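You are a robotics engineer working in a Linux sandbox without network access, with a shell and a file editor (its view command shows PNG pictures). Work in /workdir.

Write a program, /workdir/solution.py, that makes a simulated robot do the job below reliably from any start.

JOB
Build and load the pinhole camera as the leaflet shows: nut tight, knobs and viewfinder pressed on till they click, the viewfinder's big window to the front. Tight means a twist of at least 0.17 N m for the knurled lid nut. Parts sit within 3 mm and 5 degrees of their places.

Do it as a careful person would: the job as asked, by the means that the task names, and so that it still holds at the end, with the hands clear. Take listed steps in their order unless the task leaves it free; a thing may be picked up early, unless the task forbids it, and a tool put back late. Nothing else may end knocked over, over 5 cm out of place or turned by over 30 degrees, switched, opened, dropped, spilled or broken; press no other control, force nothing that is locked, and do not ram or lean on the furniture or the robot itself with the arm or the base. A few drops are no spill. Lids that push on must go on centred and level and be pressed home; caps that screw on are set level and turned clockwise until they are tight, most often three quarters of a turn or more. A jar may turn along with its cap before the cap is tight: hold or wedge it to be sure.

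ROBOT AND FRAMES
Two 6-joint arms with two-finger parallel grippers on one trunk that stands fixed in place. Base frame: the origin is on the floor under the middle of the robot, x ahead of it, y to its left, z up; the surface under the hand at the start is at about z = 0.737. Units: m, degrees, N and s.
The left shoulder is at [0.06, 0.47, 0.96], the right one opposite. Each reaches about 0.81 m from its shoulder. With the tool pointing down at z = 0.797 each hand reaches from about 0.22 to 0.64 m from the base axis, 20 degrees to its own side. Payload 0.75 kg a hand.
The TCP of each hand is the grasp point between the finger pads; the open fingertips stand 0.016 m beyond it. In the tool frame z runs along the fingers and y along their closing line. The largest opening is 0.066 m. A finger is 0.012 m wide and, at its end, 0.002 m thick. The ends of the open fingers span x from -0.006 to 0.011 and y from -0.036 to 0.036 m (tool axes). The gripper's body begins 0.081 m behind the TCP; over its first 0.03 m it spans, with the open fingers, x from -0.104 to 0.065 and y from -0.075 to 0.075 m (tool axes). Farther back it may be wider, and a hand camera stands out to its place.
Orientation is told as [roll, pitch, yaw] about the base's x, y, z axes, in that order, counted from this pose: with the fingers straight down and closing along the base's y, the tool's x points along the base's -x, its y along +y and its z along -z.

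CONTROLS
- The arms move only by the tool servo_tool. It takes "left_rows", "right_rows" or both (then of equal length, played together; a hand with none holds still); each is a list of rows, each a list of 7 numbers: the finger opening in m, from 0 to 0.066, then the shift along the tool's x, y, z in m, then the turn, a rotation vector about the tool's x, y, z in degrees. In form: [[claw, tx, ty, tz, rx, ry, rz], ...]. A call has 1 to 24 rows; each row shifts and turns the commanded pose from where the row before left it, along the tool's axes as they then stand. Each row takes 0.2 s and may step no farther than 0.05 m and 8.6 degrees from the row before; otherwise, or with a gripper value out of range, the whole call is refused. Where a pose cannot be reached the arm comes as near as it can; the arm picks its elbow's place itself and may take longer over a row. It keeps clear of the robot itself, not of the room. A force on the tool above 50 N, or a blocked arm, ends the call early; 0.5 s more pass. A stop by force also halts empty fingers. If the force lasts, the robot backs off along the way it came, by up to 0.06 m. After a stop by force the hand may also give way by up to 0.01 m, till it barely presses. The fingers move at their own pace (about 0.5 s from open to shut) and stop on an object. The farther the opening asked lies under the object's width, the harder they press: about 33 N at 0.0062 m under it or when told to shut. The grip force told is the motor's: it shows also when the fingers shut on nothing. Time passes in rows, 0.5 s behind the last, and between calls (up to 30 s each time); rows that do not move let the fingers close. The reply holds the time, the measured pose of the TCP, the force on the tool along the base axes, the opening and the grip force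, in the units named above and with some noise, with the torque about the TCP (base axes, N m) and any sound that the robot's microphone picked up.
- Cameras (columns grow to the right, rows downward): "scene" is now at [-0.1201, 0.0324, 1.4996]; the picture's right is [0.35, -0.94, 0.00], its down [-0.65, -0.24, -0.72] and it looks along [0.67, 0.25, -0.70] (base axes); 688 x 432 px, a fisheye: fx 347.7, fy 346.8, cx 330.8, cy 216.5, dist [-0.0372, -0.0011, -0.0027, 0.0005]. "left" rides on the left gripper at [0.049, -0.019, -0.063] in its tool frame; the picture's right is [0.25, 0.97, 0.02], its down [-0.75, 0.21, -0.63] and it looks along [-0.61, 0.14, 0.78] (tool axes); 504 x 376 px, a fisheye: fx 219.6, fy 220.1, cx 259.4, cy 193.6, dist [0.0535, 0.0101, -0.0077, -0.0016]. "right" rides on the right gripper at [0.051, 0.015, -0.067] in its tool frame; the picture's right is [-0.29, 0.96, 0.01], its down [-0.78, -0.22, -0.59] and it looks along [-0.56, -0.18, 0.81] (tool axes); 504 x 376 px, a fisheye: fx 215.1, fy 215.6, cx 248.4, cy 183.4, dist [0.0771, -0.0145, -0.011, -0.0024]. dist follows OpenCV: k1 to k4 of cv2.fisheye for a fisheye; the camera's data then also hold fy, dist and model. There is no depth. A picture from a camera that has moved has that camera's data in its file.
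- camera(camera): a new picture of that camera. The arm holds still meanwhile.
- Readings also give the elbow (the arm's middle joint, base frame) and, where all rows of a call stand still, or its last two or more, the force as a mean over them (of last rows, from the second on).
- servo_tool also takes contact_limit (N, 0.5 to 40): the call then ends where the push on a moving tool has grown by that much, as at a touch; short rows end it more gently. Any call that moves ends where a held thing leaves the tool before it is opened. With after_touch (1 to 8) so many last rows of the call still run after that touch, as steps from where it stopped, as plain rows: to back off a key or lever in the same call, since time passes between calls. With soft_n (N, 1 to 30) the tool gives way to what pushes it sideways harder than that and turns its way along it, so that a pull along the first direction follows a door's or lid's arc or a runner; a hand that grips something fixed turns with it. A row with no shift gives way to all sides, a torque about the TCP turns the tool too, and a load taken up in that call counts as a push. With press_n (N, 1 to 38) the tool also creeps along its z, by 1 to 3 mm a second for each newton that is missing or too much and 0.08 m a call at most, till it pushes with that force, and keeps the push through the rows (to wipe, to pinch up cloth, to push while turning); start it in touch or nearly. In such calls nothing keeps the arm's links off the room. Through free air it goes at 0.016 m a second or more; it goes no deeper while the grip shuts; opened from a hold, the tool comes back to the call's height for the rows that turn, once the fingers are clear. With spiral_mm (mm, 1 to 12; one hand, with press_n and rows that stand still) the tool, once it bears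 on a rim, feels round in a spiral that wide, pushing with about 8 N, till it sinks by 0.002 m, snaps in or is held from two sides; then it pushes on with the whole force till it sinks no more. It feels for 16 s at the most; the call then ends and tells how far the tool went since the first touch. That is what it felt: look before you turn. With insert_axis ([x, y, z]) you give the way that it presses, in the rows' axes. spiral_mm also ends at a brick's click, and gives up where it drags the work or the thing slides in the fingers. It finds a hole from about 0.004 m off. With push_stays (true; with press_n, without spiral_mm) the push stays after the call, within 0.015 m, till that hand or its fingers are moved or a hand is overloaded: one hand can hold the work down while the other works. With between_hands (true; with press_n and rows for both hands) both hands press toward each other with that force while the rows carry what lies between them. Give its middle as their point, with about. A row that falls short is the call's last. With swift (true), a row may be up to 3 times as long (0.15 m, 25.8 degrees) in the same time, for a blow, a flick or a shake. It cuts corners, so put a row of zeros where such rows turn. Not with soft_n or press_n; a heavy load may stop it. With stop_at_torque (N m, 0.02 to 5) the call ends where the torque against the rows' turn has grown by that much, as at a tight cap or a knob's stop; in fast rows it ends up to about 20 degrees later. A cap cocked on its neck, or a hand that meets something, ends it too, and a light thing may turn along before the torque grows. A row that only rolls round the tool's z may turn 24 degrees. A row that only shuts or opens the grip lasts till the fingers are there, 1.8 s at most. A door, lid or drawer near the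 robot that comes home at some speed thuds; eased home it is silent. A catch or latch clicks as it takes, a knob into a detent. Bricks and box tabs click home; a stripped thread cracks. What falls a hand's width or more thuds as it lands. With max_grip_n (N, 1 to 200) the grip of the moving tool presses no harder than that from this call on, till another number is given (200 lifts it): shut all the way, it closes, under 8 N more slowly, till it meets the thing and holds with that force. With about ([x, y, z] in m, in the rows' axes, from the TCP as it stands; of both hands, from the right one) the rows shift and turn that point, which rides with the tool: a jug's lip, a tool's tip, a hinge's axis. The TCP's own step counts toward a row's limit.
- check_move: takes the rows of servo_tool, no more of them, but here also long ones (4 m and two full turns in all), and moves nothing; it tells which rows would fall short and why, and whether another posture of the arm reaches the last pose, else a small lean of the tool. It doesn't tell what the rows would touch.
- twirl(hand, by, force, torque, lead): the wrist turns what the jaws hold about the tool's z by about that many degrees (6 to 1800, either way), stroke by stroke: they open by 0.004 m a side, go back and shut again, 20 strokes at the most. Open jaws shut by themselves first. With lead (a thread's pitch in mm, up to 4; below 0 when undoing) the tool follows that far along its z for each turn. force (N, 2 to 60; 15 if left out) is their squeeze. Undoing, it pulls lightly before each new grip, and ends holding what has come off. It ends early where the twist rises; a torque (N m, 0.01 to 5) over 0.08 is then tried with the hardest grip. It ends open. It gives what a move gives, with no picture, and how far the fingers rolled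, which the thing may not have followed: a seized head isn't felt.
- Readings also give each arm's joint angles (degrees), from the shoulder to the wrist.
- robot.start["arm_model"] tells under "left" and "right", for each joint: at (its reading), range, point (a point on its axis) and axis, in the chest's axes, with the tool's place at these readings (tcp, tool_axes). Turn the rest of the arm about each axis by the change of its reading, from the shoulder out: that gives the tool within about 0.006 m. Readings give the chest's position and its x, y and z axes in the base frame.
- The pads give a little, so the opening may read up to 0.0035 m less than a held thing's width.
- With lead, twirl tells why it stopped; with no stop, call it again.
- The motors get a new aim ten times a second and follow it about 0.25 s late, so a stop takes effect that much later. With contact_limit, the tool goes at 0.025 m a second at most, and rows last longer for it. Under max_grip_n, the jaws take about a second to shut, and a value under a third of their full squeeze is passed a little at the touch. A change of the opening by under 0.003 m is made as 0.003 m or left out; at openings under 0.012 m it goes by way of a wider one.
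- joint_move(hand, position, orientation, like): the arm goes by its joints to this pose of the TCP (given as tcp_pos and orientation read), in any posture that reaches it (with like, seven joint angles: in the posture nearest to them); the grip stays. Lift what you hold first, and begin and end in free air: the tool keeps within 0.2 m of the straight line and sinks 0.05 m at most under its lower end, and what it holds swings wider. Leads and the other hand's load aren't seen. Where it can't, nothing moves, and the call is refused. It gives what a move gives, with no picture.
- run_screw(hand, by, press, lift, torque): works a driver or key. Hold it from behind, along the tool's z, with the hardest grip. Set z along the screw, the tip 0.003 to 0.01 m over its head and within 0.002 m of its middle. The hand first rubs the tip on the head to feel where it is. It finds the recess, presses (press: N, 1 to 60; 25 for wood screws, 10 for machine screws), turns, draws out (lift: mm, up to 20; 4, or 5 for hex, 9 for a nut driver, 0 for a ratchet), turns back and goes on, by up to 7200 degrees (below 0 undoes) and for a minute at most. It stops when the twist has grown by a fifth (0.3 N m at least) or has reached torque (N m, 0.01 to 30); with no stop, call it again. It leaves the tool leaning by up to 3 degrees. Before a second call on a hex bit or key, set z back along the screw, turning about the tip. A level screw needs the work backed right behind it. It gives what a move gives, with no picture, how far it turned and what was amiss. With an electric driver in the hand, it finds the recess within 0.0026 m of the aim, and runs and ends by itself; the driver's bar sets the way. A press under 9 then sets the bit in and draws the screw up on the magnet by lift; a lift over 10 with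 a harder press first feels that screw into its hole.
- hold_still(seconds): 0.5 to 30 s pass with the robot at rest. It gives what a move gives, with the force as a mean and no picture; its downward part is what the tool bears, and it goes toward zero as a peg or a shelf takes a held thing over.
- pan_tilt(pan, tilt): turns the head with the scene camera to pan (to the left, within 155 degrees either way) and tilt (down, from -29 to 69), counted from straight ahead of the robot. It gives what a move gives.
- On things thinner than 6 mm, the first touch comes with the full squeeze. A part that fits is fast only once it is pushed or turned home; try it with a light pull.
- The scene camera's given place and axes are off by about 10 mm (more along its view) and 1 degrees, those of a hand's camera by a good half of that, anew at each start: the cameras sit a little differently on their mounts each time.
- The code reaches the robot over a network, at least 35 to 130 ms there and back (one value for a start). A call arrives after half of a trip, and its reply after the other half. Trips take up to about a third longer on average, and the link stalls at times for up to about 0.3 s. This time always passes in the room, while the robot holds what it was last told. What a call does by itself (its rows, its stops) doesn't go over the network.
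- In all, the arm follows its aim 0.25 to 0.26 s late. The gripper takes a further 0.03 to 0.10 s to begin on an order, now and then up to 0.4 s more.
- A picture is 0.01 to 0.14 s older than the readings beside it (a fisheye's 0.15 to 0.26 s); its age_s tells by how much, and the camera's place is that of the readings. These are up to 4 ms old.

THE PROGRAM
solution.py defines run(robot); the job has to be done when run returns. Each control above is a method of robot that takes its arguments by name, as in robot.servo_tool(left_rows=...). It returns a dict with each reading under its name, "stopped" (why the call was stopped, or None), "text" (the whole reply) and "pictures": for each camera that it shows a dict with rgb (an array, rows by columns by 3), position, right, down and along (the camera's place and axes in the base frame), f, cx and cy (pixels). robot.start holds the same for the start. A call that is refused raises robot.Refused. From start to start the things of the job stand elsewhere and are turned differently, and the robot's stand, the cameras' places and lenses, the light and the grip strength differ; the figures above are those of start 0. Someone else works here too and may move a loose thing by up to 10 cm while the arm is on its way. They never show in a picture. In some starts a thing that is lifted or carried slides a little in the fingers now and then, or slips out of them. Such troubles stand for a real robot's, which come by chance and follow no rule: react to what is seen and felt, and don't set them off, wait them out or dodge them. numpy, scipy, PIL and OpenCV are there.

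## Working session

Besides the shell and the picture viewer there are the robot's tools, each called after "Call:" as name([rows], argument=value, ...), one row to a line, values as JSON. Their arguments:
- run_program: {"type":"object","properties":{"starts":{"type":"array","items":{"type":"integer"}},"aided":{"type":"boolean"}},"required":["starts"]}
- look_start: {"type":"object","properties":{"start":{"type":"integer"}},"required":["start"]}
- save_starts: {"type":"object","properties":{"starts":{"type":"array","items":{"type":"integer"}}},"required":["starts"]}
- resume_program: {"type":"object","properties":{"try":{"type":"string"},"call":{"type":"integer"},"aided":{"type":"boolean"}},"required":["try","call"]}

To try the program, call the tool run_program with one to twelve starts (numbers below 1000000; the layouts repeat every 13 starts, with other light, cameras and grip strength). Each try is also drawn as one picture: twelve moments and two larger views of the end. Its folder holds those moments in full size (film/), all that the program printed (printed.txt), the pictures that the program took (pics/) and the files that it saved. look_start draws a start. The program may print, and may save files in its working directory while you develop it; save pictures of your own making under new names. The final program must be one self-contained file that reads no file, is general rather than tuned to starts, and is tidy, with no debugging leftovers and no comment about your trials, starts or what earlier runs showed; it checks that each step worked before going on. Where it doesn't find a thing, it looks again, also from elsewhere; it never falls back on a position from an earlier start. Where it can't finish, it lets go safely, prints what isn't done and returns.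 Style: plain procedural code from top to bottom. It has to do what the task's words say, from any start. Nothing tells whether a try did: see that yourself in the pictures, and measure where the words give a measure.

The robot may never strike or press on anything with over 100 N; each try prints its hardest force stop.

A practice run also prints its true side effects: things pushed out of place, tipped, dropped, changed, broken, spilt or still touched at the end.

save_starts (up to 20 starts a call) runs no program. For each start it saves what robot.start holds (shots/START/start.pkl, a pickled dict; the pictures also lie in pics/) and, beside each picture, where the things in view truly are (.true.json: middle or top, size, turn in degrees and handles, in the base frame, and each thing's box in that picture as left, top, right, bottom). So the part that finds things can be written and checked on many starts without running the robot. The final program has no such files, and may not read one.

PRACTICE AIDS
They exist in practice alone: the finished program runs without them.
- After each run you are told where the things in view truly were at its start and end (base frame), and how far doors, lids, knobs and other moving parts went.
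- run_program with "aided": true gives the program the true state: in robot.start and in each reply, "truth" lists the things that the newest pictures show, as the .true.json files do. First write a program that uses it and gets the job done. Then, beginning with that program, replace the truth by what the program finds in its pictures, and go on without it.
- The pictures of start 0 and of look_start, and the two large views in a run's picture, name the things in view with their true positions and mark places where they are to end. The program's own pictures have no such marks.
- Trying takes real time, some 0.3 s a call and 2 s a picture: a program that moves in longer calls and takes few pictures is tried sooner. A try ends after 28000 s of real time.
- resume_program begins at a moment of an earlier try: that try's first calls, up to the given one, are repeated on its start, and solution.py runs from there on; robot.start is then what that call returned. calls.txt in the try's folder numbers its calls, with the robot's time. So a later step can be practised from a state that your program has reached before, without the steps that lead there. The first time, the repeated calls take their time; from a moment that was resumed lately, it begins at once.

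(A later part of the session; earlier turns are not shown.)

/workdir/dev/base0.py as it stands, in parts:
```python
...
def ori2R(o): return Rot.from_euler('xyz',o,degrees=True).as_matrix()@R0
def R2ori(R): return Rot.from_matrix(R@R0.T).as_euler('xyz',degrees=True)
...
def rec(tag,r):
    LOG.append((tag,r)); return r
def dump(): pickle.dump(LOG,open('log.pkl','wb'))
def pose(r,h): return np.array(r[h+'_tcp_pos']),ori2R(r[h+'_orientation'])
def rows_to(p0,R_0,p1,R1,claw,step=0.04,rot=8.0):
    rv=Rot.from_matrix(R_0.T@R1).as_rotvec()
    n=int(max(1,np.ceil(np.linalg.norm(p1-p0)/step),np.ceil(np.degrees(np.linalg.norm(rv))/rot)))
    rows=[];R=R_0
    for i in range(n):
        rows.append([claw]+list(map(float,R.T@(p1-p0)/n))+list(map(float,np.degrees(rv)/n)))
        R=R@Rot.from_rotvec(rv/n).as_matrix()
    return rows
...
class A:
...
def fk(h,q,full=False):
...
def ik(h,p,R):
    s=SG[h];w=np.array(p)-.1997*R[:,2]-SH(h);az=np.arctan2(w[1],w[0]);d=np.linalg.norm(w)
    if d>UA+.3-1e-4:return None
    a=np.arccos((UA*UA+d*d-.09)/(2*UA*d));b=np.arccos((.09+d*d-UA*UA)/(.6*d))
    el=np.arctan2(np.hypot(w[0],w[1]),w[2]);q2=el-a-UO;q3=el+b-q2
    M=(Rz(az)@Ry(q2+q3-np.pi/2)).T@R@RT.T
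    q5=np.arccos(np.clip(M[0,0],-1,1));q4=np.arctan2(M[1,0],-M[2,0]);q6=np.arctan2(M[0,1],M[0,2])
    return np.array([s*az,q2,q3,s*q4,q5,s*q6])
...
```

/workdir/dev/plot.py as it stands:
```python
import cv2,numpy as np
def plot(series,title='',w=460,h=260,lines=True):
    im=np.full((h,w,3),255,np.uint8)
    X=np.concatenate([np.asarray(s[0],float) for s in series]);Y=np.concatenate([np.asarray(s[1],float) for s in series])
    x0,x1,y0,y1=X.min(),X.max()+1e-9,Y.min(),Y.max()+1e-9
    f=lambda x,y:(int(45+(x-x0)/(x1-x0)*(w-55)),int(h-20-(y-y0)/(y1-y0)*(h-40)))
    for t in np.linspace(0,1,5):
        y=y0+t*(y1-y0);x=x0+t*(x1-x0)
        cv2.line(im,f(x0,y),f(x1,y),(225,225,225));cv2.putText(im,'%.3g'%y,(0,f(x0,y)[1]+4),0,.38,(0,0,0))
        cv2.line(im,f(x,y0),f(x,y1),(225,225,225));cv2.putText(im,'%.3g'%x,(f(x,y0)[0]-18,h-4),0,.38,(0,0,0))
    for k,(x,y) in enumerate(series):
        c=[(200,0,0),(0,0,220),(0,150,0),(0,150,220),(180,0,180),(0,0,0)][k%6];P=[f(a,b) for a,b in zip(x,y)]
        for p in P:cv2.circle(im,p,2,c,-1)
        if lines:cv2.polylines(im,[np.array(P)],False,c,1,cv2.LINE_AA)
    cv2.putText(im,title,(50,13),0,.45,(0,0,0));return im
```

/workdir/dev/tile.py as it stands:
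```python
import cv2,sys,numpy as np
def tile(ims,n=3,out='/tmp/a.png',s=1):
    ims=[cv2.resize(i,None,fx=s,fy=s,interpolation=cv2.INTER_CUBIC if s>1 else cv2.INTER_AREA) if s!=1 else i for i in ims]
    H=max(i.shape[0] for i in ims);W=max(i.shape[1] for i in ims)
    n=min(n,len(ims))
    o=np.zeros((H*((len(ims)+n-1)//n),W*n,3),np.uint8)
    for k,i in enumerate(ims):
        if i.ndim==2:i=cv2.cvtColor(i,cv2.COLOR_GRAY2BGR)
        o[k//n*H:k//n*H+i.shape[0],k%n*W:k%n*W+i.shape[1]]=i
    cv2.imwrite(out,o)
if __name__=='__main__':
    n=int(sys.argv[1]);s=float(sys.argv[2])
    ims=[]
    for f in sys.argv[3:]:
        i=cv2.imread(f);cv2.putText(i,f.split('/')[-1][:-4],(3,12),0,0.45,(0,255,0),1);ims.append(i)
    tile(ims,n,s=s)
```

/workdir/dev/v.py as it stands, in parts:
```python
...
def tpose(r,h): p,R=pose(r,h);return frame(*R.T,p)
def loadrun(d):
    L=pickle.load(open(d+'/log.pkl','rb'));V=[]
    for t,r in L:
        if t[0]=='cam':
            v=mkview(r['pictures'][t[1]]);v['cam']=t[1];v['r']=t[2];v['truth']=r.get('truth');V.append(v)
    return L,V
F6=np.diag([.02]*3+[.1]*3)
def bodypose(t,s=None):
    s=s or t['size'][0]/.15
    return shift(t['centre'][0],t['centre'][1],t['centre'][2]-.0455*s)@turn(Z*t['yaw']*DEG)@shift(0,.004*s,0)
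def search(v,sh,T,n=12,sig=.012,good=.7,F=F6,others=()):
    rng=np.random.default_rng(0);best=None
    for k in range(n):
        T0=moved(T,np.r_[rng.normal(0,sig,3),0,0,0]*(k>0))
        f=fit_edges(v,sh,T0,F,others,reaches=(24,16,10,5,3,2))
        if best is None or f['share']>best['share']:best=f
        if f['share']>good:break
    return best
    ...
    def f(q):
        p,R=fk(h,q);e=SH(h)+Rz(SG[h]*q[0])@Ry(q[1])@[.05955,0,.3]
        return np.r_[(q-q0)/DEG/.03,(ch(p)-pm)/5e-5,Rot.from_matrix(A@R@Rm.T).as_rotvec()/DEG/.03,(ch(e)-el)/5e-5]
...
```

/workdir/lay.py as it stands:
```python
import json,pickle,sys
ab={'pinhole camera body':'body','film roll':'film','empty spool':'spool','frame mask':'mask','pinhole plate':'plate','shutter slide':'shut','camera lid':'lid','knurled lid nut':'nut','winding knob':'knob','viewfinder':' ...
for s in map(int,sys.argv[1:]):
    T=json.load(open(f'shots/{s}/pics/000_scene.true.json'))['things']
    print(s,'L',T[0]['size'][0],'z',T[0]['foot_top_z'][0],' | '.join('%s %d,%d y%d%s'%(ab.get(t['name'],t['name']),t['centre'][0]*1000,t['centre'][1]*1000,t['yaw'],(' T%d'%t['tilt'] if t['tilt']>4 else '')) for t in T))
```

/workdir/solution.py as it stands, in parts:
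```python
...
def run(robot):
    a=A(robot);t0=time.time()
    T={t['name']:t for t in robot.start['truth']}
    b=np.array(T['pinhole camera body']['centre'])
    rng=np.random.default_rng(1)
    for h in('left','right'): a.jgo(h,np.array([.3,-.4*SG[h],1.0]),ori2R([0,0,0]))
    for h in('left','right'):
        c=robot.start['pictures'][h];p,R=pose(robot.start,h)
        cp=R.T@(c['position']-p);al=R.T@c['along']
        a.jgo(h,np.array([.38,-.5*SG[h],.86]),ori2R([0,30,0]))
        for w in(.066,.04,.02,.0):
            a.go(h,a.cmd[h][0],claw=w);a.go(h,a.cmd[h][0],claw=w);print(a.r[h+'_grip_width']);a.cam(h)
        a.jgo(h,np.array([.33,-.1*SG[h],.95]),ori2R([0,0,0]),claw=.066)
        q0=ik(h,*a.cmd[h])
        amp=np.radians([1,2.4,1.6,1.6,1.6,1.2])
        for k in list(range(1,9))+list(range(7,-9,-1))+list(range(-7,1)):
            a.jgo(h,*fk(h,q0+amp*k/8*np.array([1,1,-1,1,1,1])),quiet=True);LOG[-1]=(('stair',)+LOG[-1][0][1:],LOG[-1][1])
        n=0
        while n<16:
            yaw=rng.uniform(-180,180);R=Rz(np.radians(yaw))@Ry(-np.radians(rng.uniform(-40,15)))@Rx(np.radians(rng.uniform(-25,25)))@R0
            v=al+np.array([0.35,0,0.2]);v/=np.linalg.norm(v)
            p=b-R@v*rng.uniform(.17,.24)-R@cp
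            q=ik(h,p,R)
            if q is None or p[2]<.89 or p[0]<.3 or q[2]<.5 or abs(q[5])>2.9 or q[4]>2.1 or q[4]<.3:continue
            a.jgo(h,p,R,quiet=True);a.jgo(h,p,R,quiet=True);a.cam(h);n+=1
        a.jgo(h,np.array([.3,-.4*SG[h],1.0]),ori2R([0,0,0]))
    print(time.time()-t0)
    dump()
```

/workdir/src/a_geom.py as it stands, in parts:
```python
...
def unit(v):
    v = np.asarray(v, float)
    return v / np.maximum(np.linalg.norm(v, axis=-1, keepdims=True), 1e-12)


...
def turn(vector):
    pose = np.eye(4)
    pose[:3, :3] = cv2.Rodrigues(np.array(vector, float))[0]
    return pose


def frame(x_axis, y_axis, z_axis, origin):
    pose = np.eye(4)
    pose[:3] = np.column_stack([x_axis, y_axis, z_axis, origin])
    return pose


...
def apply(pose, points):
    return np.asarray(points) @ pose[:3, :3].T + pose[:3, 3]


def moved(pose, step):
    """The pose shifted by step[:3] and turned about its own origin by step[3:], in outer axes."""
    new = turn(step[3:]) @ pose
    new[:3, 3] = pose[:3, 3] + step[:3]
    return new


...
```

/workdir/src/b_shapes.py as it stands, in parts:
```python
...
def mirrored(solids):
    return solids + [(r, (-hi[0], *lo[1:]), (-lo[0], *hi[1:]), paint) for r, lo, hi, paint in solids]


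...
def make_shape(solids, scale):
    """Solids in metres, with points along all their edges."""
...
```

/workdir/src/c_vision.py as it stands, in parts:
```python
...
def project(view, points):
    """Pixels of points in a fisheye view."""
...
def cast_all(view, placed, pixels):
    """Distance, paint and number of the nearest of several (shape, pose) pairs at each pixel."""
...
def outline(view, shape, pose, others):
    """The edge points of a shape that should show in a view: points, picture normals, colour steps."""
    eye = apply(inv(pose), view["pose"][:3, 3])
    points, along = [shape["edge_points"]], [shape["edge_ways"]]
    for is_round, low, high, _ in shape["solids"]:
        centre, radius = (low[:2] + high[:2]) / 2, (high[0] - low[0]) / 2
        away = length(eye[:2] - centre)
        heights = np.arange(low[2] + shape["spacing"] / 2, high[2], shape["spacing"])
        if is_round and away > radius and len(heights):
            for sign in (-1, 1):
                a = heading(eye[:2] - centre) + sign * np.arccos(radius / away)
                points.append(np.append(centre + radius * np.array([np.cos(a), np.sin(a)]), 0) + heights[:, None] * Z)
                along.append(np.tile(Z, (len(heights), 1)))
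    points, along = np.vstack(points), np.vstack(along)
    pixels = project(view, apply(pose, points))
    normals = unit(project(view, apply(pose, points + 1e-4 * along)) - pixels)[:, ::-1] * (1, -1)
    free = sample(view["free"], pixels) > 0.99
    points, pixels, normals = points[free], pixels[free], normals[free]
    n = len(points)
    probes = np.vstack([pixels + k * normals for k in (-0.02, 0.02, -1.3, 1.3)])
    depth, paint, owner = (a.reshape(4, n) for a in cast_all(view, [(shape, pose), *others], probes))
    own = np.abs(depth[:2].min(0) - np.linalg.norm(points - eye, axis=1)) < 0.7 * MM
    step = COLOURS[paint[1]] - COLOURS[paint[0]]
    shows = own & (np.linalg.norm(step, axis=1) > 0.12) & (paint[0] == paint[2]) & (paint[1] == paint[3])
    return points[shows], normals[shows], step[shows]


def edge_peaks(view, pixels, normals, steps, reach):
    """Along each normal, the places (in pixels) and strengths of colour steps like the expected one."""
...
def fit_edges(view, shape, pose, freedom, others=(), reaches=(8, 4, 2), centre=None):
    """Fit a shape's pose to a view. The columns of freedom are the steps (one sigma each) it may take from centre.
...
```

View /tmp/a.png

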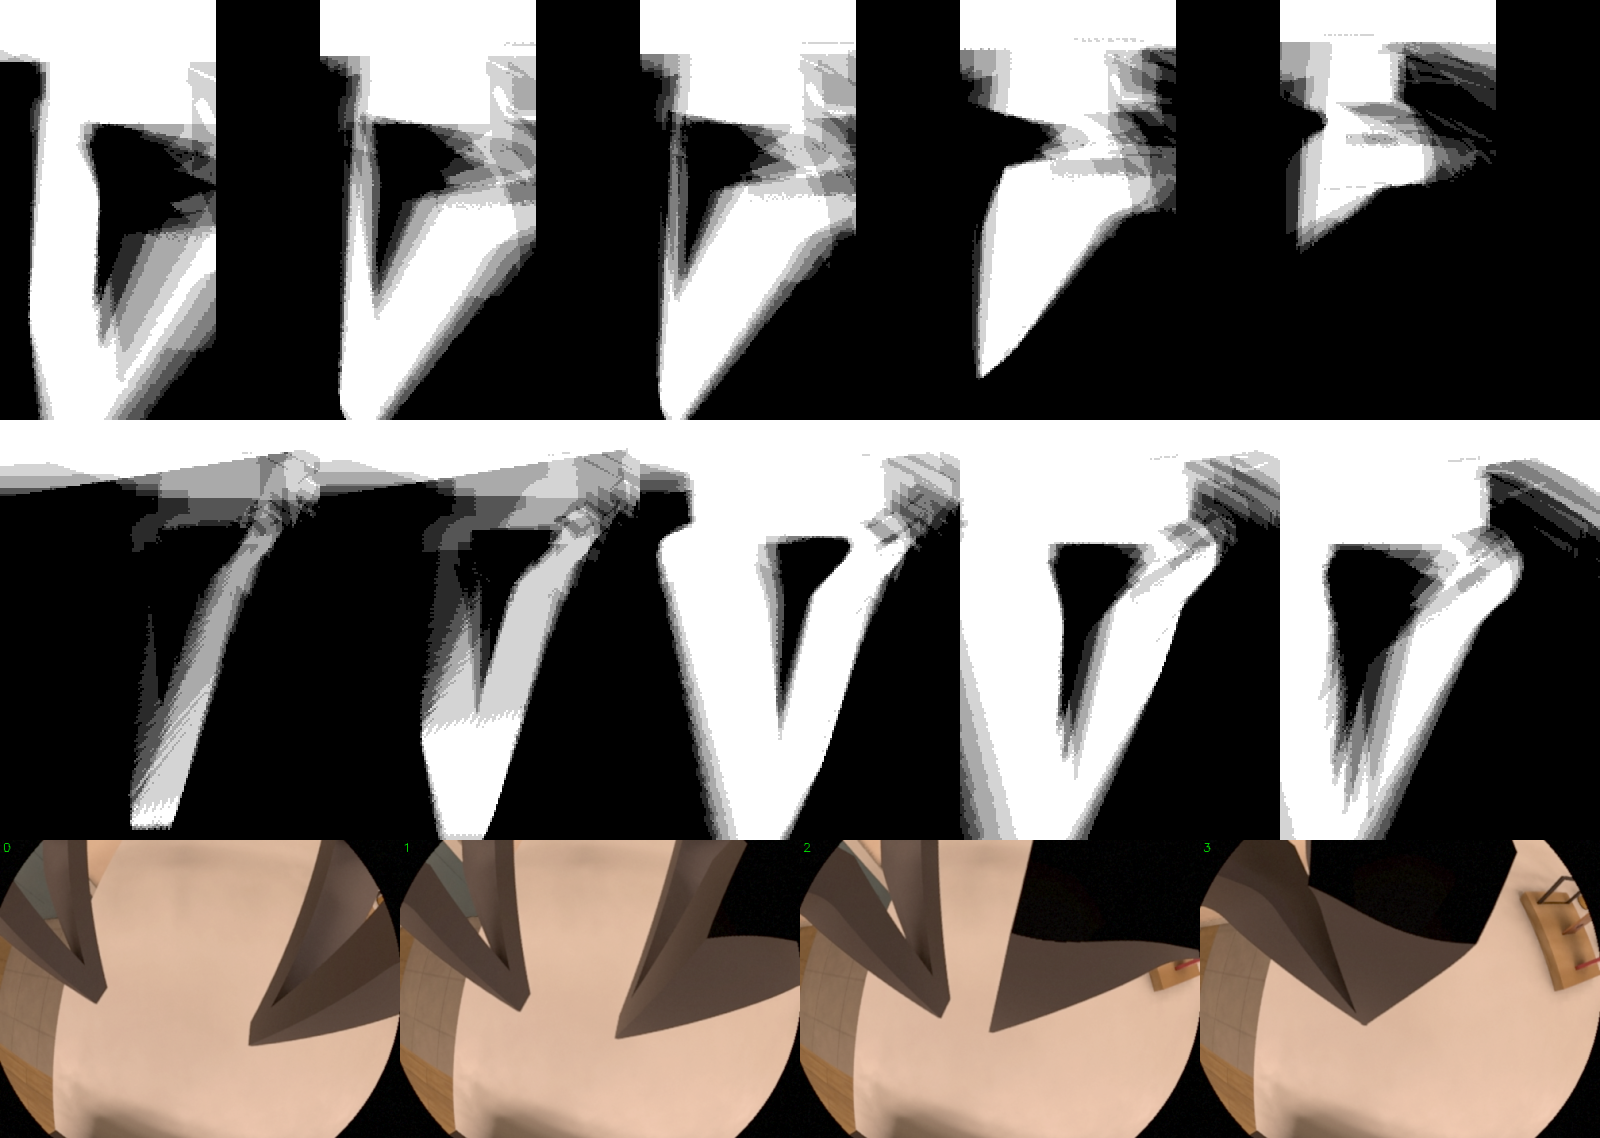

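```bash
cd /workdir; cat > /tmp/t3.py <<'E'
exec(open('dev/v.py').read())
np.set_printoptions(precision=2)
M=pickle.load(open('/tmp/mount.pkl','rb'));keys=list(M)
VS=[]
for s in (0,1,12):
    L,V=loadrun(f'runs/007_start{s}')
    for h in HANDS:
        for v in [v for v in V if v['cam']==h][:2]: VS.append((keys.index((s,h)),v,v['r'][h+'_grip_width']))
del L,V
def pts(m,w):
    xa,xb,y0,zt,xc,yc,y1,xd,yd=m
    segs=[((xa,y0,zt),(xc,yc,-40),40),((xa,y0,zt),(xb,y0,zt),8),((xb,y1,zt),(xd,yd,-20),40)]
    P=[];D=[]
    for a,b,n in segs:
        t=np.linspace(.03 if n>10 else .15,1 if n>10 else .85,n)[:,None];P.append(np.array(a)*(1-t)+np.array(b)*t);D.append(np.tile(unit(np.subtract(b,a)),(n,1)))
    P=np.vstack(P)*1e-3+[0,w/2,0];D=np.vstack(D);I=np.tile([0,w/2+.006,-.005],(len(P),1))
    return [np.vstack([a,a*[1,-1,1]]) for a in(P,D,I)]
x=np.r_[[-6,6,.3,16.5,-23,6,2,17,18],np.zeros(7*6)]
def mnt(x,k): y=x[9+7*k:16+7*k];return turn(Z*y[6])@moved(M[keys[k]],y[:6])
for reach in(14,10,6,3,2):
    O=[]
    for k,v,w in VS:
        vv={**v,'pose':mnt(x,k)};P,D,I=pts(x[:9],w);u=project(vv,P);n=unit(project(vv,P+1e-4*D)-u)[:,::-1]*(1,-1)
        n*=np.sign(((u-project(vv,I))*n).sum(1))[:,None]
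        pl,st=edge_peaks(vv,u,n,np.ones((len(u),3))*1.6,reach);O.append((u+n*pl[:,:1],n,st[:,0]>.3))
    def res(x,data=False):
        r=[((project({**v,'pose':mnt(x,k)},pts(x[:9],w)[0])-t)*n).sum(1)[ok] for (k,v,w),(t,n,ok) in zip(VS,O)]
        if data:return r
        return np.r_[np.concatenate(r),(x[9:].reshape(6,7)/[.0005,.0005,.0005,.002,.002,.002,.01]).ravel()]
    x=least_squares(res,x,loss='soft_l1',f_scale=.5,x_scale='jac').x
print(x[:9]);print(x[9:].reshape(6,7)*[1e3,1e3,1e3,57.3,57.3,57.3,57.3]);print([(len(r),round(r.std(),2)) for r in res(x,1)])
print(res(x,1)[4][:88].round(1))
pickle.dump({k:mnt(x,i) for i,k in enumerate(keys)},open('/tmp/mount2.pkl','wb'))
E
python3 /tmp/t3.py
cat >> dev/v.py <<'E'
def refine(build,p0,obs,sig=1.0,rounds=(3,2,2),fixed=(),F=None):
    """build(dict)->solids; obs: list of [view,pose,scale(,others)]"""
    names=[k for k in p0 if k not in fixed];p=dict(p0);F=F6 if F is None else F
    for reach in rounds:
        H=np.eye(len(names))/sig**2;b=np.array([(p0[k]-p[k])/sig**2 for k in names]);sh_=[]
        for o in obs:
            v,T,s=o[:3];oth=o[3] if len(o)>3 else ();sh=make_shape(build(p),s);f=fit_edges(v,sh,T,F,oth,reaches=(reach,));o[1]=T=f['pose'];sh_.append(f['share'])
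            P,n,st=outline(v,sh,T,oth)
            if len(P)<12:continue
            W=apply(T,P);u=project(v,W);pl,sg=edge_peaks(v,u,n,st,reach)
            vote=sg*np.exp(-.5*(pl/(.5*reach))**2);w=vote.sum(1);tg=(vote*pl).sum(1)/(w+1e-9);w=w/(w+.3)/.5**2
            lo=np.array([a[1] for a in sh['solids']]);hi=np.array([a[2] for a in sh['solids']]);rd=np.array([a[0] for a in sh['solids']])
            U=(P[:,None]-lo)/(hi-lo);ins=(np.abs(U-.5)<.5+1e-6).all(2)
            on=np.where(rd,np.abs(np.hypot(U[...,0]-.5,U[...,1]-.5)-.5)<1e-6,(np.abs(np.abs(U-.5)-.5)<1e-6).sum(2)>=2)&ins
            idx=on.argmax(1);U=U[np.arange(len(P)),idx]
            pull=np.column_stack([np.sum((project(v,W+1e-5*e)-u)*n,1)/1e-5 for e in(X,Y,Z)]);A=np.hstack([pull,np.cross(W-T[:3,3],pull)])@F
            B=[]
            for k in names:
                S=build({**p,k:p[k]+.001});l=np.array([a[1] for a in S])*s*MM;h=np.array([a[2] for a in S])*s*MM
                B.append((((l[idx]+U*(h-l)[idx]-P)@T[:3,:3].T)*pull).sum(1)/.001)
            B=np.array(B).T;AA=np.linalg.inv(A.T@(A*w[:,None])+np.eye(A.shape[1]));BA=B.T@(A*w[:,None])
            H+=B.T@(B*w[:,None])-BA@AA@BA.T;b+=B.T@(w*tg)-BA@AA@(A.T@(w*tg))
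        d=np.linalg.solve(H,b)
        for k,e in zip(names,d):p[k]+=e
    sd=np.sqrt(np.diag(np.linalg.inv(H)))
    print('share',np.mean(sh_).round(2),' '.join('%s=%.2f(%.2f)'%(k,p[k],e) for k,e in zip(names,sd)));return p
def colours(obs,solids):
    acc={}
    for o in obs:
        v,T,s=o[:3];sh=make_shape(solids,s);u=project(v,apply(T,sh['edge_points']));a=np.maximum(u.min(0).astype(int),0);b=np.minimum(u.max(0).astype(int),np.array(v['free'].shape[::-1])-1)
        if (b-a).min()<3:continue
        g=np.dstack(np.meshgrid(np.arange(a[0],b[0]),np.arange(a[1],b[1])));pt=cast_all(v,[(sh,T)],g.reshape(-1,2))[1].reshape(g.shape[:2])
        for k in np.unique(pt):
            m=ndimage.binary_erosion(pt==k)&(v['free'][a[1]:b[1],a[0]:b[0]]>0)
            if m.sum()>3:acc.setdefault(list(PAINTS)[k],[]).append(np.median(v['image'][a[1]:b[1],a[0]:b[0]][m],0))
    for k,c in acc.items():print('  ',k,np.median(c,0).round(2),np.std(c,0).round(2))
E
cat > /tmp/t4.py <<'E'
exec(open('dev/v.py').read())
out=pickle.load(open('/tmp/kin.pkl','rb'))
def build(p):
    globals().update({'_'+k:v for k,v in p.items()});T=_H;e=T+.02;l=T-1
    return (box(-75,75,-_w,_w,0,T,"wood")+box(-_cx,_cx,_fy,_b0,l,e,"hollow")+box(-_cx,_cx,_b1,_by,l,e,"hollow")+rod(0,_sy,_sr,T,_sh,"brass")
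    +mirrored(box(_c0,_c1,_d0,_d1,l,e,"hollow")+box(32,_ex,_ey,_by,l,e,"hollow")+box(41,44,_ey,_d1,l,e,"hollow")+box(32,_gx,_g0,_g1,l,e,"hollow")+rod(_px,_py,_pr,T,_ph,"brass")
    +box(_i0,_i1,_fy,_iy,l,e+.02,"steel")+box(_i2,17,_il,_iy,l,e+.02,"steel")+box(_o0,_o1,_oy,-_w,_oz,_oh,"pale")+box(_o2,15,_oy,_ol,_oz,_oh,"pale"))+box(-15,15,_oy,-_w,_oz,_st,"pale")+box(_l0,_l1,-_w-.1,-27,_l2,_l3,'brass'))
p0=dict(H=71,w=28,cx=33,fy=-23,b0=-7.5,b1=2.1,by=23,sy=-2.7,sr=3.5,sh=90,c0=42.8,c1=69.7,d0=-7.7,d1=19.3,ex=42.3,ey=15,gx=35.7,g0=7.3,g1=11.3,px=57,py=-18,pr=2.5,ph=75,i0=15.4,i1=19.2,iy=-17,i2=12.5,il=-20,o0=13.8,o1=17.8,oy=-36,oz=14,oh=61,o2=10.5,ol=-32.5,st=18.5,l0=31,l1=65.5,l2=12,l3=26)
for s,sc in((0,1.066),(1,1.004),(12,1.04)):
    L,V=loadrun(f'runs/007_start{s}');obs=[]
    for h in HANDS:
        for v,d in zip([v for v in V if v['cam']==h][4:],out[s,h]):obs.append([v,d['f']['pose'],sc])
    if s==1:
        L,V=loadrun('runs/006_start1');sh=make_shape(SOLIDS['body'],sc)
        obs+=[[v,search(v,sh,bodypose(L[0][1]['truth'][0]))['pose'],sc] for v in V[:14]]
    p=refine(build,p0,obs);colours(obs,build(p))
E
python3 /tmp/t4.py
```

```text
[ -1.29   8.52  -0.    15.35 -21.23   5.58   2.03  15.65  17.57]
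[[ 0.03  0.04  0.43 -0.04 -0.03 -0.01 -0.34]
 [ 0.1  -0.31 -0.13 -0.   -0.01  0.02  0.41]
 [-0.05 -0.09 -1.12 -0.07 -0.05 -0.01 -0.35]
 [ 0.05 -0.35  0.75  0.02  0.    0.   -0.14]
 [-0.15 -0.08 -0.53 -0.09  0.04 -0.   -0.25]
 [-0.   -0.4   0.16  0.01  0.04  0.01 -0.1 ]]
[(152, np.float64(0.21)), (162, np.float64(0.09)), (176, np.float64(0.09)), (176, np.float64(0.09)), (174, np.float64(0.18)), (176, np.float64(0.13)), (161, np.float64(0.12)), (173, np.float64(0.14)), (176, np.float64(0.1)), (176, np.float64(0.12)), (176, np.float64(0.1)), (176, np.float64(0.12))]
[ 0.1 -0.2  0.  -0.1  0.1  0.1  0.1 -0.1  0.   0.1 -0.   0.1 -0.  -0.1 -0.  -0.1  0.1  0.2 -0.1 -0.1  0.1  0.2 -0.2  0.1  0.   0.2  0.1 -0.1 -0.   0.1 -0.1  0.   0.2  0.1 -0.  -0.  -0.  -1.3  0.3
  0.4  0.4  0.3  0.3  0.3  0.4  0.3  0.4  0.3  0.3  0.2  0.1  0.1  0.1  0.   0.1 -0.1 -0.1 -0.1  0.  -0.  -0.2 -0.2 -0.2 -0.2 -0.1 -0.   0.  -0.1 -0.  -0.1  0.  -0.2  0.   0.1 -0.1  0.  -0.1 -0.2
 -0.1 -0.1 -0.1 -0.3 -0.4 -0.2 -0.3 -0.3  0.   0.1]
share 0.88 H=70.97(0.14) w=27.92(0.01) cx=32.96(0.02) fy=-22.81(0.02) b0=-7.01(0.02) b1=2.31(0.02) by=23.09(0.02) sy=-2.71(0.03) sr=2.84(0.02) sh=88.90(0.17) c0=42.64(0.02) c1=69.65(0.02) d0=-7.35(0.02) d1=19.59(0.02) ex=41.98(0.04) ey=15.28(0.02) gx=35.56(0.03) g0=7.71(0.06) g1=11.57(0.06) px=56.44(0.03) py=-18.41(0.03) pr=1.73(0.02) ph=76.27(0.16) i0=15.50(0.04) i1=19.14(0.03) iy=-16.80(0.03) i2=12.46(0.04) il=-19.98(0.04) o0=14.30(0.08) o1=17.94(0.03) oy=-35.70(0.03) oz=14.54(0.24) oh=61.10(0.16) o2=10.53(0.05) ol=-32.94(0.09) st=16.73(0.85) l0=31.00(1.00) l1=65.82(0.30) l2=13.98(0.27) l3=26.00(1.00)
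   table [0.89 0.88 0.88] [0.06 0.07 0.07]
   wood [0.37 0.27 0.2 ] [0.03 0.02 0.03]
   hollow [0.06 0.03 0.01] [0.01 0.01 0.  ]
   brass [0.48 0.36 0.12] [0.09 0.08 0.05]
   steel [0.2  0.18 0.18] [0.02 0.03 0.03]
   pale [0.38 0.32 0.24] [0.08 0.07 0.06]
share 0.84 H=70.51(0.17) w=27.99(0.01) cx=32.96(0.01) fy=-22.84(0.01) b0=-7.35(0.01) b1=2.07(0.01) by=22.85(0.01) sy=-2.30(0.02) sr=2.85(0.02) sh=88.34(0.19) c0=42.64(0.02) c1=69.67(0.02) d0=-7.53(0.02) d1=19.40(0.02) ex=42.05(0.03) ey=15.09(0.02) gx=35.56(0.03) g0=7.48(0.04) g1=11.35(0.04) px=56.37(0.02) py=-17.93(0.02) pr=1.60(0.02) ph=76.14(0.18) i0=15.48(0.05) i1=19.13(0.03) iy=-17.02(0.02) i2=12.43(0.03) il=-20.16(0.03) o0=14.31(0.05) o1=17.98(0.02) oy=-35.77(0.02) oz=14.38(0.26) oh=60.67(0.18) o2=10.62(0.03) ol=-33.02(0.06) st=17.48(0.26) l0=30.93(0.13) l1=65.37(0.12) l2=13.70(0.23) l3=26.00(1.00)
   table [0.9  0.89 0.89] [0.09 0.09 0.1 ]
   wood [0.45 0.33 0.24] [0.04 0.04 0.04]
   hollow [0.06 0.03 0.01] [0.03 0.02 0.  ]
   brass [0.58 0.46 0.1 ] [0.07 0.06 0.05]
   pale [0.73 0.62 0.51] [0.11 0.1  0.1 ]
   steel [0.26 0.26 0.29] [0.04 0.04 0.04]
share 0.89 H=70.61(0.09) w=27.99(0.01) cx=32.98(0.02) fy=-22.90(0.02) b0=-7.06(0.02) b1=2.11(0.02) by=22.99(0.02) sy=-2.48(0.03) sr=2.83(0.02) sh=88.64(0.12) c0=42.55(0.02) c1=69.68(0.02) d0=-7.56(0.02) d1=19.58(0.02) ex=42.01(0.04) ey=15.12(0.03) gx=35.56(0.03) g0=7.53(0.06) g1=11.50(0.06) px=56.25(0.03) py=-18.34(0.03) pr=1.46(0.02) ph=76.53(0.12) i0=15.49(0.04) i1=19.09(0.03) iy=-17.01(0.03) i2=12.46(0.04) il=-20.05(0.04) o0=13.93(0.05) o1=17.99(0.02) oy=-35.85(0.03) oz=15.96(0.19) oh=60.72(0.11) o2=10.70(0.03) ol=-33.32(0.08) st=18.16(0.18) l0=31.06(0.12) l1=65.44(0.10) l2=14.01(0.13) l3=26.00(1.00)
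   table [0.9  0.89 0.88] [0.07 0.08 0.08]
   wood [0.5  0.35 0.24] [0.04 0.03 0.03]
   hollow [0.11 0.05 0.02] [0.05 0.02 0.01]
   brass [0.71 0.52 0.12] [0.16 0.16 0.09]
   pale [0.77 0.63 0.46] [0.11 0.09 0.07]
   steel [0.26 0.25 0.24] [0.04 0.04 0.04]
```

```bash
cd /workdir
cat dev/base0.py > solution.py; cat >> solution.py <<'E'
def run(robot):
    a=A(robot);h='left'
    a.jgo('right',np.array([.3,-.4,1.0]),ori2R([0,0,0]),quiet=True)
    P=np.array([.36,.1,.93]);R=ori2R([0,0,0]);q0=ik(h,P,R)
    d=np.radians([.6,-.6,.6,.6,.6,.6])
    def step(tag,q,n=1,zeros=0,**kw):
        p,R=a.cmd[h];p1,R1=fk(h,q)
        if tag=='joint':
            r=robot.joint_move(hand=h,position=list(p1),orientation=list(R2ori(R1)))
        else:
            rows=rows_to(p,R,p1,R1,.066,step=np.linalg.norm(p1-p)/n+1e-9)+[[.066,0,0,0,0,0,0]]*zeros
            r=robot.servo_tool(left_rows=rows,**kw)
        a.cmd[h]=(p1,R1);rec((tag,h,p1,R1),r)
    for tag,kw in(('plain',{}),('rows4',dict(n=4)),('zeros',dict(zeros=4)),('contact',dict(contact_limit=35)),('swift',dict(swift=True)),('soft',dict(soft_n=30)),('joint',{})):
        a.jgo(h,*fk(h,q0-12*d),quiet=True);a.jgo(h,*fk(h,q0-6*d),quiet=True)
        for k in range(-5,13):step(tag,q0+k*d,**kw)
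        if tag=='plain':
            for k in range(12):step('still',q0+12*d)
            for k in range(12):step('tiny',q0+(12+.01*(k+1))*d)
            for k in range(4):rec(('hold',h)+a.cmd[h],robot.hold_still(seconds=2))
    dump()
E
```

```text
(no output)
```

Call:
run_program(starts=[5], aided=true)

```text
start 5: the program ran to its end; ended at 182 s after 169 calls; force stops 0; side effects: none; picture: runs/008_start5/film.png
truly, at the start (base frame, m): pinhole camera body middle [0.56, 0.027, 0.785], turned -1.0 degrees; film roll middle [0.657, 0.125, 0.771], turned 71.0 degrees; empty spool middle [0.416, 0.112, 0.771], turned -15.0 degrees; frame mask middle [0.572, 0.314, 0.776], turned -120.0 degrees; pinhole plate middle [0.536, 0.335, 0.776], turned -120.0 degrees; shutter slide middle [0.5, 0.356, 0.778], turned 60.0 degrees; camera lid middle [0.6, -0.241, 0.748], turned -105.0 degrees; knurled lid nut middle [0.548, -0.058, 0.747], turned 126.0 degrees; winding knob middle [0.468, -0.189, 0.758], turned 21.0 degrees; winding knob middle [0.485, -0.228, 0.758], turned -78.0 degrees; viewfinder middle [0.542, 0.122, 0.751], turned 15.0 degrees; knob holder middle [0.476, -0.209, 0.75], turned -67.0 degrees; slide holder middle [0.535, 0.336, 0.749], turned -120.0 degrees
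truly, at the end (base frame, m): pinhole camera body middle [0.56, 0.027, 0.785], turned -1.0 degrees; film roll middle [0.657, 0.125, 0.771], turned 71.0 degrees; empty spool middle [0.416, 0.112, 0.771], turned -15.0 degrees; frame mask middle [0.572, 0.314, 0.776], turned -120.0 degrees; pinhole plate middle [0.536, 0.335, 0.776], turned -120.0 degrees; shutter slide middle [0.5, 0.356, 0.778], turned 60.0 degrees; camera lid middle [0.6, -0.241, 0.748], turned -105.0 degrees; winding knob middle [0.468, -0.189, 0.758], turned 21.0 degrees; winding knob middle [0.485, -0.228, 0.758], turned -78.0 degrees; viewfinder middle [0.542, 0.122, 0.751], turned 15.0 degrees; knob holder middle [0.476, -0.209, 0.75], turned -67.0 degrees; slide holder middle [0.535, 0.336, 0.749], turned -120.0 degrees
```

```bash
cd /workdir; cat > /tmp/t.py <<'E'
exec(open('dev/v.py').read())
np.set_printoptions(precision=2)
L=pickle.load(open(f'runs/008_start5/log.pkl','rb'));h='left'
for tag in('plain','still','tiny','hold','rows4','zeros','contact','swift','soft','joint'):
    D=[(t,r) for t,r in L if t[0]==tag]
    e=np.array([gap(frame(*t[3].T,t[2]),tpose(r,h)) for t,r in D])*[1e3,1e3,1e3,57.3,57.3,57.3]
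    q=np.array([ik(h,*pose(r,h))-ik(h,t[2],t[3]) for t,r in D])/DEG
    print(tag,'mean',q.mean(0),'sd',q.std(0),'cart sd',np.diff(e,axis=0).std(0)/1.41,'dt',np.diff([r['clock'] for t,r in D]).mean().round(2))
    if tag in('plain','still','tiny','hold'):
        print('   q1',q[:,0]);print('   q3',q[:,2]);print('   Fx',np.array([r['left_force'][0] for t,r in D]))
E
python3 /tmp/t.py
```

```text
plain mean [-0.19  1.66 -0.43 -0.25 -0.23 -0.2 ] sd [0.13 0.18 0.22 0.17 0.18 0.17] cart sd [0.57 0.42 0.5  0.09 0.09 0.15] dt 0.81
   q1 [-0.1  -0.18 -0.26 -0.27 -0.33 -0.21 -0.29 -0.41 -0.33 -0.28 -0.12 -0.22 -0.19 -0.07 -0.13 -0.07  0.15 -0.06]
   q3 [-0.4  -0.42 -0.61 -0.46 -0.49 -0.79 -0.9  -0.56 -0.51 -0.62 -0.32 -0.54 -0.31  0.04 -0.16 -0.13 -0.26 -0.36]
   Fx [12.9 15.8 14.1 14.  13.6 13.4 13.3 13.3 12.7 12.2  7.9 11.4 11.2  7.4 12.3 10.8 10.7 10.4]
still mean [-0.05  1.45 -0.37 -0.42 -0.16 -0.17] sd [0. 0. 0. 0. 0. 0.] cart sd [0. 0. 0. 0. 0. 0.] dt 0.8
   q1 [-0.05 -0.05 -0.05 -0.05 -0.05 -0.05 -0.05 -0.05 -0.05 -0.05 -0.05 -0.05]
   q3 [-0.37 -0.37 -0.37 -0.37 -0.37 -0.37 -0.37 -0.37 -0.37 -0.37 -0.37 -0.37]
   Fx [10.1 10.4 10.2  9.3 10.   9.4  9.7  9.6  9.7 10.5 10.2  9.3]
tiny mean [-0.02  1.41 -0.26 -0.48 -0.23 -0.16] sd [0.04 0.05 0.11 0.04 0.04 0.04] cart sd [0.19 0.16 0.03 0.02 0.   0.  ] dt 0.8
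   q1 [-0.05 -0.06 -0.06 -0.07 -0.08 -0.02 -0.03 -0.04  0.04  0.03  0.03  0.02]
   q3 [-0.38 -0.38 -0.39 -0.4  -0.4  -0.18 -0.16 -0.17 -0.15 -0.15 -0.16 -0.16]
   Fx [ 9.8 10.7 10.9 10.2  9.7  9.2 10.5  5.7  8.2  9.3  8.9  8.6]
hold mean [ 0.03  1.37 -0.15 -0.52 -0.3  -0.11] sd [0. 0. 0. 0. 0. 0.] cart sd [0. 0. 0. 0. 0. 0.] dt 2.6
   q1 [0.03 0.03 0.03 0.03]
   q3 [-0.15 -0.15 -0.15 -0.15]
   Fx [8.4 8.2 7.8 8. ]
rows4 mean [-0.21  1.58 -0.29 -0.13 -0.13 -0.28] sd [0.04 0.09 0.11 0.12 0.24 0.15] cart sd [0.41 0.57 0.38 0.18 0.15 0.15] dt 1.41
zeros mean [-0.25  1.6  -0.37 -0.04 -0.08 -0.4 ] sd [0.09 0.23 0.27 0.13 0.23 0.18] cart sd [0.75 0.52 0.4  0.21 0.16 0.18] dt 1.6
contact mean [-0.27  1.47 -0.1  -0.1  -0.25 -0.41] sd [0.09 0.15 0.27 0.15 0.24 0.16] cart sd [0.5  0.46 0.35 0.16 0.15 0.14] dt 0.94
swift mean [-0.19  1.38 -0.04 -0.12 -0.31 -0.29] sd [0.06 0.15 0.21 0.14 0.17 0.17] cart sd [0.5  0.43 0.29 0.12 0.11 0.14] dt 0.84
soft mean [-0.17  1.17  0.05 -0.1  -0.21 -0.28] sd [0.08 0.14 0.11 0.16 0.13 0.17] cart sd [0.4  0.32 0.29 0.14 0.12 0.16] dt 0.8
joint mean [-0.15  2.47 -0.02 -0.23 -0.31 -0.18] sd [0.07 0.18 0.16 0.12 0.19 0.13] cart sd [0.31 0.26 1.05 0.16 0.15 0.15] dt 0.83
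```

```bash
cd /workdir; cat dev/base0.py > solution.py; cat >> solution.py <<'E'
def run(robot):
    a=A(robot);h='left'
    a.jgo('right',np.array([.3,-.4,1.0]),ori2R([0,0,0]),quiet=True)
    P=np.array([.36,.1,.93]);R=ori2R([0,0,0]);q=ik(h,P,R)
    d=np.radians([1,-1,1,1,1,1])
    def step(tag,q,n=1,**kw):
        p,R=a.cmd[h];p1,R1=fk(h,q)
        rows=rows_to(p,R,p1,R1,.066,step=np.linalg.norm(p1-p)/n+1e-9)
        r=robot.servo_tool(left_rows=rows,**kw)
        a.cmd[h]=(p1,R1);rec((tag,h,p1,R1),r)
    a.jgo(h,*fk(h,q-8*d),quiet=True);a.jgo(h,*fk(h,q),quiet=True)
    for tag,sz,n,N in(('a',.01,1,40),('b',.03,1,40),('c',.1,1,30),('d',.1,10,30),('e',.1,24,15)):
        for k in range(N):
            q=q+sz*d;step(tag,q,n)
    for k in range(40):
        q=q+.03*d*[1,0,0,0,0,0];step('f',q)
    dump()
E
```

```text
(no output)
```

Call:
run_program(starts=[5], aided=true)

```text
start 5: the program ran to its end; ended at 287 s after 198 calls; force stops 0; side effects: none; picture: runs/009_start5/film.png
truly, at the start (base frame, m): pinhole camera body middle [0.56, 0.027, 0.785], turned -1.0 degrees; film roll middle [0.657, 0.125, 0.771], turned 71.0 degrees; empty spool middle [0.416, 0.112, 0.771], turned -15.0 degrees; frame mask middle [0.572, 0.314, 0.776], turned -120.0 degrees; pinhole plate middle [0.536, 0.335, 0.776], turned -120.0 degrees; shutter slide middle [0.5, 0.356, 0.778], turned 60.0 degrees; camera lid middle [0.6, -0.241, 0.748], turned -105.0 degrees; knurled lid nut middle [0.548, -0.058, 0.747], turned 126.0 degrees; winding knob middle [0.468, -0.189, 0.758], turned 21.0 degrees; winding knob middle [0.485, -0.228, 0.758], turned -78.0 degrees; viewfinder middle [0.542, 0.122, 0.751], turned 15.0 degrees; knob holder middle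 [0.476, -0.209, 0.75], turned -67.0 degrees; slide holder middle [0.535, 0.336, 0.749], turned -120.0 degrees
truly, at the end (base frame, m): pinhole camera body middle [0.56, 0.027, 0.785], turned -1.0 degrees; film roll middle [0.657, 0.125, 0.771], turned 71.0 degrees; empty spool middle [0.416, 0.112, 0.771], turned -15.0 degrees; frame mask middle [0.572, 0.314, 0.776], turned -120.0 degrees; pinhole plate middle [0.536, 0.335, 0.776], turned -120.0 degrees; shutter slide middle [0.5, 0.356, 0.778], turned 60.0 degrees; camera lid middle [0.6, -0.241, 0.748], turned -105.0 degrees; winding knob middle [0.468, -0.189, 0.758], turned 21.0 degrees; winding knob middle [0.485, -0.228, 0.758], turned -78.0 degrees; viewfinder middle [0.542, 0.122, 0.751], turned 15.0 degrees; knob holder middle [0.476, -0.209, 0.75], turned -67.0 degrees; slide holder middle [0.535, 0.336, 0.749], turned -120.0 degrees
```

```bash
cd /workdir; cat > /tmp/t.py <<'E'
exec(open('dev/v.py').read())
from plot import plot
L=pickle.load(open(f'runs/009_start5/log.pkl','rb'));h='left';ims=[]
for tag in 'abcdef':
    D=[(t,r) for t,r in L if t[0]==tag];n=np.arange(len(D))
    q=np.array([ik(h,*pose(r,h)) for t,r in D])/DEG;q-=q[0];qc=np.array([ik(h,t[2],t[3]) for t,r in D])/DEG;qc-=qc[0]
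    ims+=[plot([(n,q[:,0]),(n,-q[:,1]),(n,q[:,2]),(n,qc[:,0])],tag,520,200),plot([(n,q[:,3]),(n,q[:,4]),(n,q[:,5]),(n,qc[:,3])],tag,520,200),plot([(n,[r['left_force'][k] for t,r in D]) for k in range(3)],'F',520,200)]
tile(ims,3)
E
python3 /tmp/t.py
```

```text
(no output)
```

View /tmp/a.png

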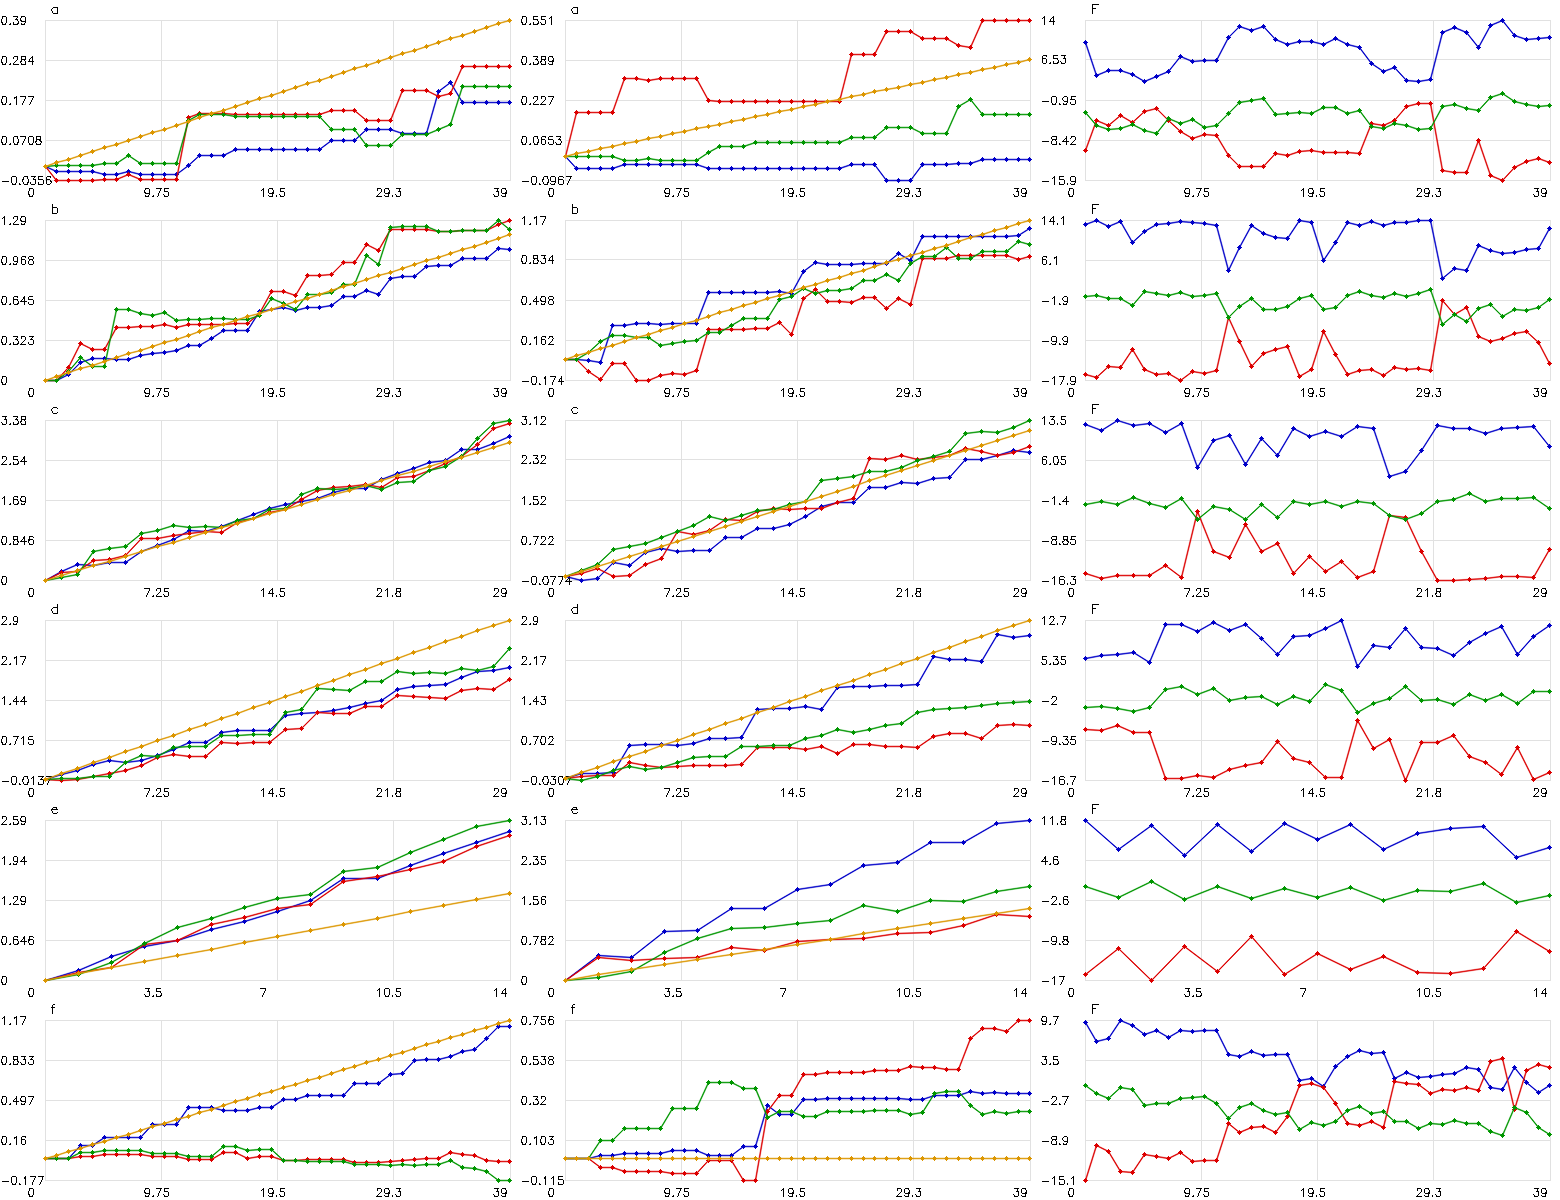

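```bash
cd /workdir; cat dev/base0.py > solution.py; cat >> solution.py <<'E'
def run(robot):
    a=A(robot);h='left'
    a.jgo('right',np.array([.3,-.4,1.0]),ori2R([0,0,0]),quiet=True)
    P=np.array([.36,.1,.93]);R=ori2R([0,0,0]);q=ik(h,P,R)
    rec(('sync',h,P,R),robot.joint_move(hand=h,position=list(P),orientation=[0,0,0]));a.cmd[h]=(P,R)
    def step(tag,*qs,**kw):
        rows=[]
        for q in qs:
            p,R=a.cmd[h];p1,R1=fk(h,q)
            t=np.round(R.T@(p1-p),4);w=np.round(np.degrees(Rot.from_matrix(R.T@R1).as_rotvec()),2)
            rows.append([.066]+list(map(float,np.r_[t,w])));a.cmd[h]=(p+R@t,R@Rot.from_rotvec(np.radians(w)).as_matrix())
        return rec((tag,h)+a.cmd[h],robot.servo_tool(left_rows=rows,**kw))
    band=np.radians([.2,1.1,.42,.25,.25,.25])
    def degauss(tag,q):
        return step(tag,*[q+band*k for k in(2.4,2.4,-2,-2,1.6,1.6,-1.3,-1.3,1,1,-.7,-.7,0)])
    degauss('x',q)
    e=np.radians(np.eye(6))
    tri=list(range(1,9))+list(range(7,-9,-1))+list(range(-7,1))
    for k in range(30):step('a',q+e[0]*.02*(k%2))
    for k in tri:step('b',q+e[0]*.06*k)
    for k in tri:step('c',q+e[2]*.12*k)
    for k in tri:step('d',q+e[1]*.22*k)
    degauss('x',q)
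    for k in tri:step('e',q+(e[2]*.2+e[0]*.1)*k,q)
    for k in range(20):degauss('f',q)
    for k in range(20):step('g',q+band*5,q+band*5,q+band*5,q)
    dump()
E
```

```text
(no output)
```

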